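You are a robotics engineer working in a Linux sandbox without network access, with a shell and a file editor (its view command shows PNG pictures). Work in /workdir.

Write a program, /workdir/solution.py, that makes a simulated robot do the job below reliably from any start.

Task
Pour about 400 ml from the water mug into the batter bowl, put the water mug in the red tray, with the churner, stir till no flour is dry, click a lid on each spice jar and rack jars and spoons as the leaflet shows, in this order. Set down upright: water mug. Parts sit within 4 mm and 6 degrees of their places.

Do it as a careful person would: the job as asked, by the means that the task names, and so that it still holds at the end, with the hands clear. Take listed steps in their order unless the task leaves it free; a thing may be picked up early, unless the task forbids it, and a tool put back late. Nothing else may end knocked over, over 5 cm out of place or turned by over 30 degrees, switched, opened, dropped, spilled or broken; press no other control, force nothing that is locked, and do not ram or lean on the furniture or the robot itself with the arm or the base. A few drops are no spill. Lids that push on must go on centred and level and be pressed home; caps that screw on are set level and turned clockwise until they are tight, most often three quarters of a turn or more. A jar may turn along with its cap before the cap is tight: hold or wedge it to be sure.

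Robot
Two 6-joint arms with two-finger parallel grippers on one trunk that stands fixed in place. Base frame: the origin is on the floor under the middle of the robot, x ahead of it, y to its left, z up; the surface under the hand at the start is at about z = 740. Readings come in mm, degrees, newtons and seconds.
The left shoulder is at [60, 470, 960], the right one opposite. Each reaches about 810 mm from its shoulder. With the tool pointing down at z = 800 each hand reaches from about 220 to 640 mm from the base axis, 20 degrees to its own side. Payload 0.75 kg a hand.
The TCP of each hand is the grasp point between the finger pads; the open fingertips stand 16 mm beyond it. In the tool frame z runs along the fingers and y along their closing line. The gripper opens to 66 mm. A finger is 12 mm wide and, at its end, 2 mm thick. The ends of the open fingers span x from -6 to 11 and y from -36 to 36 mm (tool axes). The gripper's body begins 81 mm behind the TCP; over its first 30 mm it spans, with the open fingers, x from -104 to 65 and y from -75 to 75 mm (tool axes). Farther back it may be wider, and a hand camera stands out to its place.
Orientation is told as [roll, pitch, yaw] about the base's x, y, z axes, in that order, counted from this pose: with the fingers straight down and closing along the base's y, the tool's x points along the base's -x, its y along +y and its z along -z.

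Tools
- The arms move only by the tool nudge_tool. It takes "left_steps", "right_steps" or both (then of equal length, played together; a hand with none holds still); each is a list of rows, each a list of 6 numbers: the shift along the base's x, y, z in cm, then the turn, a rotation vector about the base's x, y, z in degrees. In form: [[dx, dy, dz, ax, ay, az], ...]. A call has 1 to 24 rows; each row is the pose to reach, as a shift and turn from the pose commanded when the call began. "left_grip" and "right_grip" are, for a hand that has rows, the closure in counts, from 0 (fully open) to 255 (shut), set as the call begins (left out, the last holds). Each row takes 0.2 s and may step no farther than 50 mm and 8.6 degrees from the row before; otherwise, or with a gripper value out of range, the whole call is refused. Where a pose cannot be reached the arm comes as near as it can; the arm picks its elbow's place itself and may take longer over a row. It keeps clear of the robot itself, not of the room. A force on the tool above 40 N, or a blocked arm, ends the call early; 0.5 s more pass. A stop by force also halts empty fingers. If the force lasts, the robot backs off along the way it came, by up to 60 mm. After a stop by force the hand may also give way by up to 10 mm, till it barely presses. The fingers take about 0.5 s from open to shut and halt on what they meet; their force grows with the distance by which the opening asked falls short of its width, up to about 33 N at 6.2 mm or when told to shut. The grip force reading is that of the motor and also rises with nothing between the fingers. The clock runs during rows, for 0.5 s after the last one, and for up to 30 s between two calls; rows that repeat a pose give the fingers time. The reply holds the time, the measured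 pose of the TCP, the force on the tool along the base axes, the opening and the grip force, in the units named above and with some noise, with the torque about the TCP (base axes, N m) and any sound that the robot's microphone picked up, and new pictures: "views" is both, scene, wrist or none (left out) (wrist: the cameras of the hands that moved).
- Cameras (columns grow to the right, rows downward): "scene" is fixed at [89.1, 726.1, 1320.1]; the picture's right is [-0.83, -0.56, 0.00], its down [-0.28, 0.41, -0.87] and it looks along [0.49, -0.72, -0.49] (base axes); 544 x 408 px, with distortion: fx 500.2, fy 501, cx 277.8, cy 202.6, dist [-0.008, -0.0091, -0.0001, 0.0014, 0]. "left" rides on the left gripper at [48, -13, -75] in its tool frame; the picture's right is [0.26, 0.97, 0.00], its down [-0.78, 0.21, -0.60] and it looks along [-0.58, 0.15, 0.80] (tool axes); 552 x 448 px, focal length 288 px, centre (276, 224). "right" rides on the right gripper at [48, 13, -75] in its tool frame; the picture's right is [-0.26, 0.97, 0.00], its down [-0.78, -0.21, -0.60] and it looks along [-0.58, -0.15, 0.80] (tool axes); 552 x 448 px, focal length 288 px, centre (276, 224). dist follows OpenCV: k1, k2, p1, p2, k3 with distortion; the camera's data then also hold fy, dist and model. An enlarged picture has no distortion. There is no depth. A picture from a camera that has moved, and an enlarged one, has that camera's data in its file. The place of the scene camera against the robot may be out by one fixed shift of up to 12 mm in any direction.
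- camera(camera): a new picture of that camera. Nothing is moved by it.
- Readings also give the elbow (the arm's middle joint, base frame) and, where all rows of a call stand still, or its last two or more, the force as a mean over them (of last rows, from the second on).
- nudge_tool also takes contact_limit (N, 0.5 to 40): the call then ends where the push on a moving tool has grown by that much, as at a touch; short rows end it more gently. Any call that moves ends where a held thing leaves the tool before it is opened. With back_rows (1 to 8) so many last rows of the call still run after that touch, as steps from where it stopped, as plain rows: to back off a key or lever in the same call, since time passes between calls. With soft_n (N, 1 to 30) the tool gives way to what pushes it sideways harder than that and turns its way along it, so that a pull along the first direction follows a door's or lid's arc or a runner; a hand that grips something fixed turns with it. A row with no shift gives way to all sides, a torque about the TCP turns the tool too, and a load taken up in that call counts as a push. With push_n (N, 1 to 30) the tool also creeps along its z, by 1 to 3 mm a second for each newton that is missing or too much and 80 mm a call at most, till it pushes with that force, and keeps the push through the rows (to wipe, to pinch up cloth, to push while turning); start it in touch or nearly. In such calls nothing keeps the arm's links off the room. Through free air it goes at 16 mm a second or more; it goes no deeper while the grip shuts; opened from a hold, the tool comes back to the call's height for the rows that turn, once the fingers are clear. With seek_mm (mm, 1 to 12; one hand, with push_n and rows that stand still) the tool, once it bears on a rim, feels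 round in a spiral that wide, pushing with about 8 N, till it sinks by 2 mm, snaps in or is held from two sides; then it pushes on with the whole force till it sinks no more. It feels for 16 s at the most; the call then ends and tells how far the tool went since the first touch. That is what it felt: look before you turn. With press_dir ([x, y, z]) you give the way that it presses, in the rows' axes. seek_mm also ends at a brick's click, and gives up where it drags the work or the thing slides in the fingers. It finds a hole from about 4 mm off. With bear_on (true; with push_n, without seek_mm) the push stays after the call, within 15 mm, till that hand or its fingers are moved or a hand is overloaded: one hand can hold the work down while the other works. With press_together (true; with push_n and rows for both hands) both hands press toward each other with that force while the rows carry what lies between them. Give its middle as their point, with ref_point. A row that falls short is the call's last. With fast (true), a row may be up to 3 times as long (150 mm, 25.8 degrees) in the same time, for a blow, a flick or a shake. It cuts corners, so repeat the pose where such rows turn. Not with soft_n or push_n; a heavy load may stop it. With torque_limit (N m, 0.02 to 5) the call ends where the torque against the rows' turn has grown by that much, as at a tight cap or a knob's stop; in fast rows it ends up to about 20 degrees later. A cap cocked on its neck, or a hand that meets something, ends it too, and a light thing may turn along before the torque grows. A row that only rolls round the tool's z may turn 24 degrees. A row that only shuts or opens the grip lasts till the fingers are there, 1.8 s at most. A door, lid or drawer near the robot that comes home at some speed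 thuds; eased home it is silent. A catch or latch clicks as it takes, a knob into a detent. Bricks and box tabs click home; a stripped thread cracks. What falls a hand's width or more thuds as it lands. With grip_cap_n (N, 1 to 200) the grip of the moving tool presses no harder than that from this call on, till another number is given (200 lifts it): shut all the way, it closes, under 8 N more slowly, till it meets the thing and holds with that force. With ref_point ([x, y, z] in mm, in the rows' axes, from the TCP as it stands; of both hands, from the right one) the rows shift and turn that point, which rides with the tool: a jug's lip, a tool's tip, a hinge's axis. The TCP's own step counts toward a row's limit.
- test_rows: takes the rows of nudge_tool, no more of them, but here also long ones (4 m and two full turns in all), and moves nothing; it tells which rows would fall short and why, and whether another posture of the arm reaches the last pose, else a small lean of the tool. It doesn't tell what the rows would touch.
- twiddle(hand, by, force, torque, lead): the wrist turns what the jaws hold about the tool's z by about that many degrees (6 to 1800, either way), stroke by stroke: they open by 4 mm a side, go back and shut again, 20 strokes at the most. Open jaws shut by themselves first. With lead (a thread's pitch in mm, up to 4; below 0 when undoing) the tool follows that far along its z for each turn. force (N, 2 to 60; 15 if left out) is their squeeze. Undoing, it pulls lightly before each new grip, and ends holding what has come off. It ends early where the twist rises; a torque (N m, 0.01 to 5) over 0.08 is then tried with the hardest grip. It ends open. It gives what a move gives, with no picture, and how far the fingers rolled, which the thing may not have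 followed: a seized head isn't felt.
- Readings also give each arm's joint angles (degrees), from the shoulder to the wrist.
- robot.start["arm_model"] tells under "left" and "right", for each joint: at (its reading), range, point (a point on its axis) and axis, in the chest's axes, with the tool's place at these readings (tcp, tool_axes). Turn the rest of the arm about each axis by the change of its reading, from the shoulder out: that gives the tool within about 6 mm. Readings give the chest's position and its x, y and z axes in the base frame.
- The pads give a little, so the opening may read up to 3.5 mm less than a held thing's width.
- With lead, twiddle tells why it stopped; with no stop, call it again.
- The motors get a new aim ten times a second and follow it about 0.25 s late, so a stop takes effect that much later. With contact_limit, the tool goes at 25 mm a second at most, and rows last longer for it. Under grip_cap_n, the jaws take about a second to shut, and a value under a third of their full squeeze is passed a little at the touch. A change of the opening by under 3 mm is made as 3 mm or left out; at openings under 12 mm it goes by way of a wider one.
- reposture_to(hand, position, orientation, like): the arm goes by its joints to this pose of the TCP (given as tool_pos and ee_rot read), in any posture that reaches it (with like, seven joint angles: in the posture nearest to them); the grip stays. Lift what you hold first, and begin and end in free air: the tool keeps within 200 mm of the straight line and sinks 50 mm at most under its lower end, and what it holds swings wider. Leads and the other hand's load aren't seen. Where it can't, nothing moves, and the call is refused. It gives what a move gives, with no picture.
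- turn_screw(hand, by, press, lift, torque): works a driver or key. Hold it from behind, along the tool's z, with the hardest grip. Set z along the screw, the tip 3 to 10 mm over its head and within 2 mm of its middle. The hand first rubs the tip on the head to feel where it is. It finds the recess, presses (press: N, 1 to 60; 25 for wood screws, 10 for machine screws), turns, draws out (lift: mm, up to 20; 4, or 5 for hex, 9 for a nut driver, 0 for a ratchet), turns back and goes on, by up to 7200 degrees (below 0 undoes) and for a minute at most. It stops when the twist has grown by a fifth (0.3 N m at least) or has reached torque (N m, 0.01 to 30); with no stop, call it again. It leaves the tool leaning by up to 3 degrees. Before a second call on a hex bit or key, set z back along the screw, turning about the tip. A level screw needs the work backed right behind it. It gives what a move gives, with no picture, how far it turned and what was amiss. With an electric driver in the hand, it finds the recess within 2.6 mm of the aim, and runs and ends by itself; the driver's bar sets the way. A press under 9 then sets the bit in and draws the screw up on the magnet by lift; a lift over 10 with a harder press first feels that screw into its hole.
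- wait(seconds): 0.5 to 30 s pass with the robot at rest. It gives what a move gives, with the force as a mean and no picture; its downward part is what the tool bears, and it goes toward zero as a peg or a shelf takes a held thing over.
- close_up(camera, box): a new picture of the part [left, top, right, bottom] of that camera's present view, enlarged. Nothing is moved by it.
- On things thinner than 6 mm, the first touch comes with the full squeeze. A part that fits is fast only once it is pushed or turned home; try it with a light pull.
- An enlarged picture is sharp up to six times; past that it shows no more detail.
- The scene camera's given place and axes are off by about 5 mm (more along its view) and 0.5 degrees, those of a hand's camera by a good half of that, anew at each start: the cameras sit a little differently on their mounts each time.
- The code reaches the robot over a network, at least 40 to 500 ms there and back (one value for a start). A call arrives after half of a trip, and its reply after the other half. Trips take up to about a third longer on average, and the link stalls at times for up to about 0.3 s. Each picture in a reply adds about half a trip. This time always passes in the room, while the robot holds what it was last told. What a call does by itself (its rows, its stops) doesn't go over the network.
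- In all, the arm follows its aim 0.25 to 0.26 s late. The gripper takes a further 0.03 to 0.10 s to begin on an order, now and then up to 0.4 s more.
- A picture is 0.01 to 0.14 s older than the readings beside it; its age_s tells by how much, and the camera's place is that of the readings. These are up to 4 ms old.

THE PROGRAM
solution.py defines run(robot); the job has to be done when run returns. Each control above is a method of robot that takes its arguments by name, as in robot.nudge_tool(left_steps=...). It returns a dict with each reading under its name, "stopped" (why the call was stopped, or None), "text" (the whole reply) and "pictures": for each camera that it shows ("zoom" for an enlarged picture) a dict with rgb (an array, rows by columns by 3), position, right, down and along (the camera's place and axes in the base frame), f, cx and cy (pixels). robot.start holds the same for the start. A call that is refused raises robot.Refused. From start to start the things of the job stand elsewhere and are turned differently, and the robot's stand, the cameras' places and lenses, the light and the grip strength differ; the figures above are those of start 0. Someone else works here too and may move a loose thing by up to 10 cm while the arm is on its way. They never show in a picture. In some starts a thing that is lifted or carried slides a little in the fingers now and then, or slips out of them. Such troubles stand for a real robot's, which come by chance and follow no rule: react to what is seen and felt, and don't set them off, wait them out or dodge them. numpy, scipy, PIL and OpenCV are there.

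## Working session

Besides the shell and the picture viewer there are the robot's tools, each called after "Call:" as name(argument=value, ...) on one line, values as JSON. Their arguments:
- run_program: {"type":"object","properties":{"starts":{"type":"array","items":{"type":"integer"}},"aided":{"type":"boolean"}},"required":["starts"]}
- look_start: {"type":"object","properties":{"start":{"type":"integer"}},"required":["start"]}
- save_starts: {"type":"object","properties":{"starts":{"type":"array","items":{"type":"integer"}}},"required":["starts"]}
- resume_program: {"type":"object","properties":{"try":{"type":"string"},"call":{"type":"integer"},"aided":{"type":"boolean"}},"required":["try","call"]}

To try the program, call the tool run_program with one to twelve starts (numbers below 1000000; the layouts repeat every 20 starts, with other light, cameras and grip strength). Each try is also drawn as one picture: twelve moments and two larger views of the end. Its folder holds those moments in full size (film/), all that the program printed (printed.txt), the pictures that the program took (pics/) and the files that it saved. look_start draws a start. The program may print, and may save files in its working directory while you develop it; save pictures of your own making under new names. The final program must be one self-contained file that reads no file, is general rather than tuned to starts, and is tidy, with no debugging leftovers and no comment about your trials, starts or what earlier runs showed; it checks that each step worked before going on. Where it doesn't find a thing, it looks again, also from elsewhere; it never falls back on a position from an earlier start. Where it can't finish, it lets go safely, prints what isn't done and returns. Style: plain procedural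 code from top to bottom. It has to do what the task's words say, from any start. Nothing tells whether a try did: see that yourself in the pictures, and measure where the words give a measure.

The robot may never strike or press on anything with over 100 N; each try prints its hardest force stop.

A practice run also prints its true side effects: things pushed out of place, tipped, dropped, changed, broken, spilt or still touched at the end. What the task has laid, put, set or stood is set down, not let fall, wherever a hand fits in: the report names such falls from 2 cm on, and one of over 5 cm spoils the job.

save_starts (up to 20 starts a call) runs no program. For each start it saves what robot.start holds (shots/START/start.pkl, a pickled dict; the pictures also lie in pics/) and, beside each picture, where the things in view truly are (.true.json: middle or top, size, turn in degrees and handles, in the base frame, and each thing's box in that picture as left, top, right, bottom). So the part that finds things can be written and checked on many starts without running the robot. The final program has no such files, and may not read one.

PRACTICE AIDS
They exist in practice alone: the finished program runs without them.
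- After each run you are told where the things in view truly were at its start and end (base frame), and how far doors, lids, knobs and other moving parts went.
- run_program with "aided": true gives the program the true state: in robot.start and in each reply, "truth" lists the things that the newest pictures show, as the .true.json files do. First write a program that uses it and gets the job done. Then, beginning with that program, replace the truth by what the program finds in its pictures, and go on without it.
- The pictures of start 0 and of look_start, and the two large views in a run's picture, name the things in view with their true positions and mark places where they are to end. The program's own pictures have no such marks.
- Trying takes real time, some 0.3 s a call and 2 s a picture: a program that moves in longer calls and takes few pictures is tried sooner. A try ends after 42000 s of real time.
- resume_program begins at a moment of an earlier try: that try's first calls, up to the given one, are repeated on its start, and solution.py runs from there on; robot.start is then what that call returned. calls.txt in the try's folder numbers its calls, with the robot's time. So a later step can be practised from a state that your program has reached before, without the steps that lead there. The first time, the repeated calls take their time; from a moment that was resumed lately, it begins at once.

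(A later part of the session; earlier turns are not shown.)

```bash
cd /workdir; ls; ls parts exp tools; wc parts/*.py
```

```text
dev_switch
exp
old3
old4
old5
old6
old7
old8
old9
parts
pics
runs
shots
solution.py
start0
tools
view
exp:
dry.py
e1.py
e10.py
e11.py
e12.py
e13.py
e14.py
e2.py
e20.py
e21.py
e3.py
e30.py
e31.py
e4.py
e5.py
e6.py
e7.py
e8.py
e9.py
kin.py
lib0.py
mot.py
mugx.py

parts:
a_head.py
b_arm.py
c_view.py
d_things.py
dbg.py
e_plan.py
f_hands.py
g_batter.py
h_spices.py
i_run.py

tools:
calib.py
ed.py
edge.py
full.py
lay.py
log.sh
mk.sh
mock.py
mont.py
off.py
plan.py
pnp.py
replay.py
sheet.py
spoons.py
t2.py
tr.py
    75    208   1752 parts/a_head.py
   331   1868  14486 parts/b_arm.py
   179   1056   8626 parts/c_view.py
   466   3346  24294 parts/d_things.py
    78    727   5640 parts/dbg.py
   320   1864  14368 parts/e_plan.py
   387   2313  17358 parts/f_hands.py
   266   1525  11840 parts/g_batter.py
   293   1649  12545 parts/h_spices.py
    90    380   3298 parts/i_run.py
  2485  14936 114207 total
```

```bash
cd /workdir; cat parts/a_*.py parts/b_arm.py
```

```text
"""Pour, stir, close the spice jars and fill the rack.

Lengths are in mm and angles in degrees, in the robot's base frame.
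"""
from itertools import islice, product
from types import SimpleNamespace as Record

import cv2
import numpy as np
from scipy.spatial.transform import Rotation

TABLE = 740.0
UP = np.array([0.0, 0.0, 1.0])

state = Record()


class Trouble(Exception):
    """A step did not work out."""


# ---------------------------------------------------------------- geometry

def rot_z(angle):
    c, s = np.cos(np.radians(angle)), np.sin(np.radians(angle))
    return np.array([[c, -s, 0], [s, c, 0], [0, 0, 1]])


def rot_y(angle):
    c, s = np.cos(np.radians(angle)), np.sin(np.radians(angle))
    return np.array([[c, 0, s], [0, 1, 0], [-s, 0, c]])


def turn(vector):
    return Rotation.from_rotvec(vector, degrees=True).as_matrix()


def turn_vector(matrix):
    return Rotation.from_matrix(matrix).as_rotvec(degrees=True)


def heading(vector):
    return np.degrees(np.arctan2(vector[1], vector[0]))


def direction(angle):
    return rot_z(angle)[:, 0]


def wrap(angle, period=360):
    return (angle + period / 2) % period - period / 2


def length(vector):
    return np.linalg.norm(vector, axis=-1)


def unit(vector):
    return vector / np.maximum(length(vector), 1e-9)[..., None]


def at(place, height):
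    """The point this high above the table over a place."""
    return np.array([place[0], place[1], TABLE + height])


def apart(a, b):
    return float(np.hypot(a[0] - b[0], a[1] - b[1]))


def slopes(function, x, step):
    """A function's value and its Jacobian by finite differences."""
    value = function(x)
    return value, np.array([(function(x + d) - value) / step for d in np.eye(len(x)) * step]).T


# -------------------------------------------------------------- kinematics

SHOULDER = {'left': np.array([60.0, 470, 960]), 'right': np.array([60.0, -470, 960])}
SIDE = {'left': -1, 'right': 1}
OTHER = {'left': 'right', 'right': 'left'}
UPPER_ARM, ELBOW_BEND, FOREARM, HAND = 305.85, 11.227, 300.0, 199.8
JOINT_MIN = np.array([-170, -100, 19, -170, -100, -170])
JOINT_MAX = np.array([170, 68, 172, 170, 122, 170])
POINTING_DOWN = np.diag([-1.0, 1, -1])
FULL_GAP, FULL_SQUEEZE = 66.0, 200


def tool_axes(azimuth, tilt=0, roll=0):
    """Tool axes: tilted from straight down toward the azimuth, then rolled about the fingers."""
    return rot_z(azimuth) @ rot_y(-tilt) @ POINTING_DOWN @ rot_z(roll)


def links(hand, q):
    """Elbow, wrist and tool axes of the nominal arm."""
    waist = rot_z(SIDE[hand] * q[0])
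    elbow = SHOULDER[hand] + waist @ rot_y(q[1] + ELBOW_BEND)[:, 2] * UPPER_ARM
    forearm = waist @ rot_y(q[1] + q[2])
    axes = forearm @ rot_z(SIDE[hand] * q[3]) @ rot_y(q[4]) @ rot_z(SIDE[hand] * q[5])
    return elbow, elbow + forearm[:, 2] * FOREARM, axes


def nominal_pose(hand, q):
    _, wrist, axes = links(hand, q)
    return wrist + axes[:, 2] * HAND, axes


def nominal_joints(hand, point, axes, near):
    """Elbow-up joint angles for a pose, with the wrist nearest to `near`."""
    side = SIDE[hand]
    wrist = point - axes[:, 2] * HAND - SHOULDER[hand]
    bend = np.arccos(np.clip((wrist @ wrist - UPPER_ARM ** 2 - FOREARM ** 2) / (2 * UPPER_ARM * FOREARM), -1, 1))
    lift = np.degrees(np.arctan2(np.hypot(wrist[0], wrist[1]), wrist[2])
                      - np.arctan2(FOREARM * np.sin(bend), UPPER_ARM + FOREARM * np.cos(bend)))
    bend = np.degrees(bend)
    m = (rot_z(heading(wrist)) @ rot_y(lift + bend)).T @ axes
    choices = [np.array([side * heading(wrist), lift - ELBOW_BEND, bend + ELBOW_BEND,
                         side * heading(s * m[:, 2]), s * np.degrees(np.arccos(np.clip(m[2, 2], -1, 1))),
                         side * heading([-s * m[2, 0], s * m[2, 1]])]) for s in (1, -1)]
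    return min(choices, key=lambda q: abs(q[3] - near[3]))


def tool_pose(hand, q=None, errors=None):
    """Where the tool truly is. The errors: joint offsets, shift and tilt of the arm's base."""
    arm = state.arms[hand]
    errors = arm.errors if errors is None else errors
    point, axes = nominal_pose(hand, (arm.q if q is None else q) + errors[:6])
    tilt = turn([errors[9], errors[10], 0])
    return SHOULDER[hand] + errors[6:9] + tilt @ (point - SHOULDER[hand]), tilt @ axes


def joints_for(hand, point, axes, near=np.zeros(6)):
    """The joint readings at which the tool truly has this pose."""
    errors = state.arms[hand].errors
    back = turn([errors[9], errors[10], 0]).T
    point = SHOULDER[hand] + back @ (point - SHOULDER[hand] - errors[6:9])
    return nominal_joints(hand, point, back @ axes, near) - errors[:6]


def within_limits(q):
    return bool(np.all(q > JOINT_MIN) and np.all(q < JOINT_MAX))


def azimuth_to(hand, place):
    return heading(np.asarray(place)[:2] - SHOULDER[hand][:2])


def nearer_hand(place):
    return min(SIDE, key=lambda hand: apart(SHOULDER[hand], place))


# ------------------------------------------------------------------ motion

JOINT_PLAY = np.array([0.15, 0.8, 0.35, 0.17, 0.3, 0.17])
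JOINT_STIFFNESS = np.array([2.0, 5.5, 5.5, 1.5, 1.9, 1.0])  # N m per degree
JOINT_STILL = np.array([0.03, 0.08, 0.05, 0.07, 0.07, 0.2])
BORNE = 12.0  # N: an upward force beyond this is more than friction
ROW_SHIFT, ROW_TURN = 47.0, 8.2  # the length of a plain row
MUG_SPEED, GENTLE, STEADY, BRISK = 0.3, 0.45, 0.8, 1.5


def sag(hand, q):
    """How far the shoulder and elbow give under the arm's own weight."""
    elbow, wrist, axes = links(hand, q)
    e, w, t = [(p - SHOULDER[hand]) @ direction(SIDE[hand] * q[0]) / 1000
               for p in (elbow, wrist, wrist + 90 * axes[:, 2])]
    beyond_elbow = 7.8 * 0.55 * (w - e) + 7.4 * (t - e)
    return np.array([0, 0.15 * (beyond_elbow + (7.8 * 1.7 + 7.4) * e), 0.06 * beyond_elbow, 0, 0, 0])


def read_pose(reply, hand):
    axes = Rotation.from_euler('xyz', reply[hand + '_ee_rot'], degrees=True).as_matrix() @ POINTING_DOWN
    return np.array(reply[hand + '_tool_pos'], float), axes


def take_readings(reply):
    state.snaps += 'snap' in reply['text'].partition('heard')[2]
    for hand, arm in state.arms.items():
        arm.q = np.array(reply[hand + '_joint angles'], float)[[0, 1, 3, 4, 5, 6]]
        finer = nominal_joints(hand, *read_pose(reply, hand), arm.q)
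        arm.q = np.where(abs(finer - arm.q) < 0.12, (finer + arm.q) / 2, arm.q)
        arm.gap = float(reply[hand + '_finger_gap'])
        arm.borne = reply[hand + '_wrist_force'][2] > BORNE
    return reply


def rows_between(pose, other):
    """How many plain rows it takes at least from one tool pose to another."""
    angle = np.degrees(np.arccos(np.clip((np.sum(pose[1] * other[1]) - 1) / 2, -1, 1)))
    return max(length(other[0] - pose[0]) / ROW_SHIFT, angle / ROW_TURN)


def in_steps(poses, longest):
    """The poses after the first, with more put in wherever a step is longer than so many plain rows."""
    steps = []
    for pose, (point, axes) in zip(poses, poses[1:]):
        count = int(rows_between(pose, (point, axes)) / longest) + 1
        steps += [(pose[0] + t * (point - pose[0]), turn(t * turn_vector(axes @ pose[1].T)) @ pose[1])
                  for t in np.arange(1, count) / count] + [(point, axes)]
    return steps


def command(hand, aims, fast=False, picture=False):
    """Send joint aims as rows, along with any order for the fingers."""
    arm = state.arms[hand]
    finish(OTHER[hand])
    poses = in_steps([arm.aim] + [nominal_pose(hand, q) for q in aims], 2.8 if fast else 1)
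    for first in range(0, len(poses), 24):
        (point, axes), part, options, arm.order = arm.aim, poses[first:first + 24], arm.order, {}
        options[hand + '_steps'] = [np.r_[(p - point) / 10, turn_vector(r @ axes.T)].tolist() for p, r in part]
        if fast:
            options['fast'] = True
        if picture and part[-1] is poses[-1]:
            options['views'] = 'wrist'
        try:
            reply = take_readings(state.robot.nudge_tool(**options))
        except state.robot.Refused as refusal:
            arm.asked = None
            raise Trouble('a move of the %s arm was refused: %s' % (hand, refusal))
        arm.aim = read_pose(reply, hand) if reply['stopped'] else part[-1]
        arm.aim_q = nominal_joints(hand, *arm.aim, arm.q)
        arm.adrift = arm.adrift or bool(reply['stopped']) or 'out of reach' in reply['text']
        if reply['stopped']:
            arm.asked = None
            break
    return reply


def fix_aim(hand, point, axes):
    """Rows count from the last commanded pose, which a stop leaves unsure: command a known one."""
    arm = state.arms[hand]
    angles = Rotation.from_matrix(axes @ POINTING_DOWN).as_euler('xyz', degrees=True)
    try:
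        take_readings(state.robot.reposture_to(hand=hand, position=point.tolist(), orientation=angles.tolist(),
                                               like=np.insert(arm.q, 2, 0).tolist()))
    except state.robot.Refused:
        return
    arm.aim, arm.aim_q = (point, axes), nominal_joints(hand, point, axes, arm.q)
    arm.lag, arm.adrift = np.array([-JOINT_PLAY, JOINT_PLAY]), False


def follow(hand, path, in_touch=False, since=None, fast=False, picture=False):
    """Run through joint readings, one a row, leading each joint by the lag it shows in its direction of travel.

    That direction is judged from the present readings, or from `since` where a move is made in steps.
    """
    arm = state.arms[hand]
    finish(hand)
    for first in range(0, len(path), 23):
        start = anchor = arm.q if since is None else since
        aim, sense, aims = arm.aim_q, np.zeros(6), []
        for q in path[first:first + 23]:
            moves = abs(q - anchor) > JOINT_STILL
            sense = np.where(moves, np.sign(q - anchor), sense)
            anchor = np.where(moves, q, anchor)
            lead = np.where(sense > 0, arm.lag[1], arm.lag[0]) - sag(hand, q)
            aim = np.where(sense != 0, q + lead, aim)
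            aims.append(aim)
        reply = command(hand, aims + [aim], fast, picture and first + 23 >= len(path))
        if reply['stopped']:
            raise Trouble('the %s arm was stopped: %s' % (hand, reply['stopped']))
        if not in_touch and not arm.borne:
            miss = np.clip(q - arm.q, -0.8, 0.8) * (sense != 0)
            weight = np.where(abs(q - start) > 1, 0.5, 0.7)
            arm.lag += weight * miss * np.array([np.where(sense < 0, 1, 0.4), np.where(sense > 0, 1, 0.4)])
            play = np.clip((arm.lag[1] - arm.lag[0]) / 2, 0.6 * JOINT_PLAY, 1.6 * JOINT_PLAY)
            arm.lag = arm.lag.mean(0) + [-play, play]
    return reply


def carries(hand, kind):
    load = state.arms[hand].load
    return bool(load) and load.kind == kind


def pause(hand, rows):
    """Let the queued way stand still for so many rows."""
    arm = state.arms[hand]
    finish(OTHER[hand])
    arm.way = arm.way or [(0, arm.q, 0)]
    arm.way.append((arm.way[-1][0] + rows, arm.q, 0))


def queue(hand, path, speed):
    """Add joint readings to the way that an arm goes with its next call. Till then it counts as being at their end.

    The speed is in plain rows' lengths a row. The mug goes slowly and comes to rest after each piece.
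    """
    arm = state.arms[hand]
    speed = min(speed, MUG_SPEED) if carries(hand, 'mug') else speed
    pause(hand, 0)
    for q in path:
        arm.way.append((arm.way[-1][0] + rows_between(nominal_pose(hand, arm.q), nominal_pose(hand, q)) / speed, q, speed))
        arm.q = q
    if carries(hand, 'mug'):
        finish(hand)


def finish(hand, picture=False):
    """Go the queued way in one go, easing in and out. Gives the reply, with a picture if asked."""
    arm = state.arms[hand]
    if not arm.way:
        return command(hand, [arm.aim_q], picture=picture) if picture else None
    (times, corners, speeds), arm.way = map(np.array, zip(*arm.way)), []
    ramp = [0.2] * 5 if carries(hand, 'mug') else [0.7, 0.3]
    marks = np.r_[np.linspace(0, times[-1], 2 + int(times[-1] - 0.2))[1:], [times[-1]] * (len(ramp) - 1)]
    marks = np.convolve(marks, ramp)[:len(marks)]
    arm.q = corners[0]
    return follow(hand, np.array([np.interp(marks, times, column) for column in corners.T]).T, fast=speeds.max() > 1, picture=picture)


def swing(hand, goal, speed=STEADY):
    """Queue a move that is even in joint space."""
    queue(hand, np.linspace(state.arms[hand].q, goal, 7)[1:], speed)


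def joint_path(hand, poses, near):
    """Joint readings for a run of tool poses, each next to the one before."""
    path = [near]
    for point, axes in poses:
        path.append(joints_for(hand, point, axes, path[-1]))
    return path[1:]


def slide(hand, point, axes, speed=STEADY):
    """Queue a move of the tool along a straight line, unless that would flip the wrist."""
    start, start_axes = tool_pose(hand)
    spin = turn_vector(axes @ start_axes.T)
    path = joint_path(hand, [(start + t * (point - start), turn(t * spin) @ start_axes) for t in (0.25, 0.5, 0.75, 1)],
                      state.arms[hand].q)
    if abs(path[-1][3]) > 100:
        swing(hand, joints_for(hand, point, axes), speed)
    else:
        queue(hand, path, speed)


def step_to(hand, point, axes, in_touch=False, since=None):
    follow(hand, [joints_for(hand, point, axes, state.arms[hand].q)], in_touch, since)


def settle(hand, point, axes, across, height, offset=np.zeros(3), way=UP):
    """Correct until a point of the tool, given by its offset, is where this pose puts it.

    The miss is judged in height and across a line that rises along `way`. Sticky joints get more leeway.
    A tool that touches something just short of the pose stays a little higher.
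    """
    arm = state.arms[hand]
    finish(hand)
    for leeway in (1, 1.15, 1.4, 1.7, 2, 2.3, 2.6):
        now, now_axes = tool_pose(hand)
        miss = now + now_axes @ offset - point - axes @ offset
        if arm.borne and miss[2] > 7:
            arm.adrift = True
            raise Trouble('something is under the %s hand' % hand)
        if arm.borne and miss[2] > -2:
            point = point + (max(miss[2], 0) + 1.2) * way
        elif length(miss - miss[2] * way) < leeway * across and abs(miss[2]) < leeway * height:
            break
        step_to(hand, point, axes)
    return point


def set_gap(hand, gap, squeeze=FULL_SQUEEZE):
    """Order an opening of the fingers. They move as the next call begins."""
    arm = state.arms[hand]
    if arm.asked != (gap, squeeze):
        finish(OTHER[hand])
        finish(hand)
        arm.asked, arm.gap = (gap, squeeze), gap
        arm.order = {hand + '_grip': int(round(255 * (1 - np.clip(gap / FULL_GAP, 0, 1)))), 'grip_cap_n': squeeze}


def stand_still(hand, rows=1):
    """Give the fingers and the joints time to come to rest."""
    finish(hand)
    command(hand, [state.arms[hand].aim_q] * rows)


def bear_down(hand, point, axes, force):
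    """Push straight down with the tool in touch at this pose, by aiming each joint beyond it, and ease off again."""
    arm = state.arms[hand]
    finish(hand)
    q = joints_for(hand, point, axes, arm.q)
    levers = slopes(lambda q: nominal_pose(hand, q)[0], q, 0.01)[1]
    give = np.degrees(levers.T @ (-force * UP)) / 1000 / JOINT_STIFFNESS
    rest, play = q - sag(hand, q) + arm.lag.mean(0), (arm.lag[1] - arm.lag[0]) / 2
    command(hand, [rest + t * give + np.clip(3 * t * give, -play, play) for t in (0.2, 0.6, 1, 1, 1, 0.1)])


def start_arms(robot):
    state.robot, state.snaps = robot, 0
    state.arms = {hand: Record(errors=np.zeros(17), lag=np.array([-JOINT_PLAY, JOINT_PLAY]), load=None, adrift=True,
                               way=[], order={}, asked=None, table_colour=np.array([-0.19, -0.13, 5.0])) for hand in SIDE}
    take_readings(robot.start)
    for hand, arm in state.arms.items():
        point, axes = read_pose(robot.start, hand)
        arm.lens = robot.start['pictures'][hand]
        arm.mount = (axes.T @ (arm.lens['position'] - point), axes.T @ camera_axes(arm.lens))
        arm.aim, arm.aim_q = (point, axes), arm.q
        fix_aim(hand, point + 10 * UP, POINTING_DOWN)


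def camera_axes(picture):
    u, _, v = np.linalg.svd(np.c_[picture['right'], picture['down'], picture['along']])
    return u @ v
```

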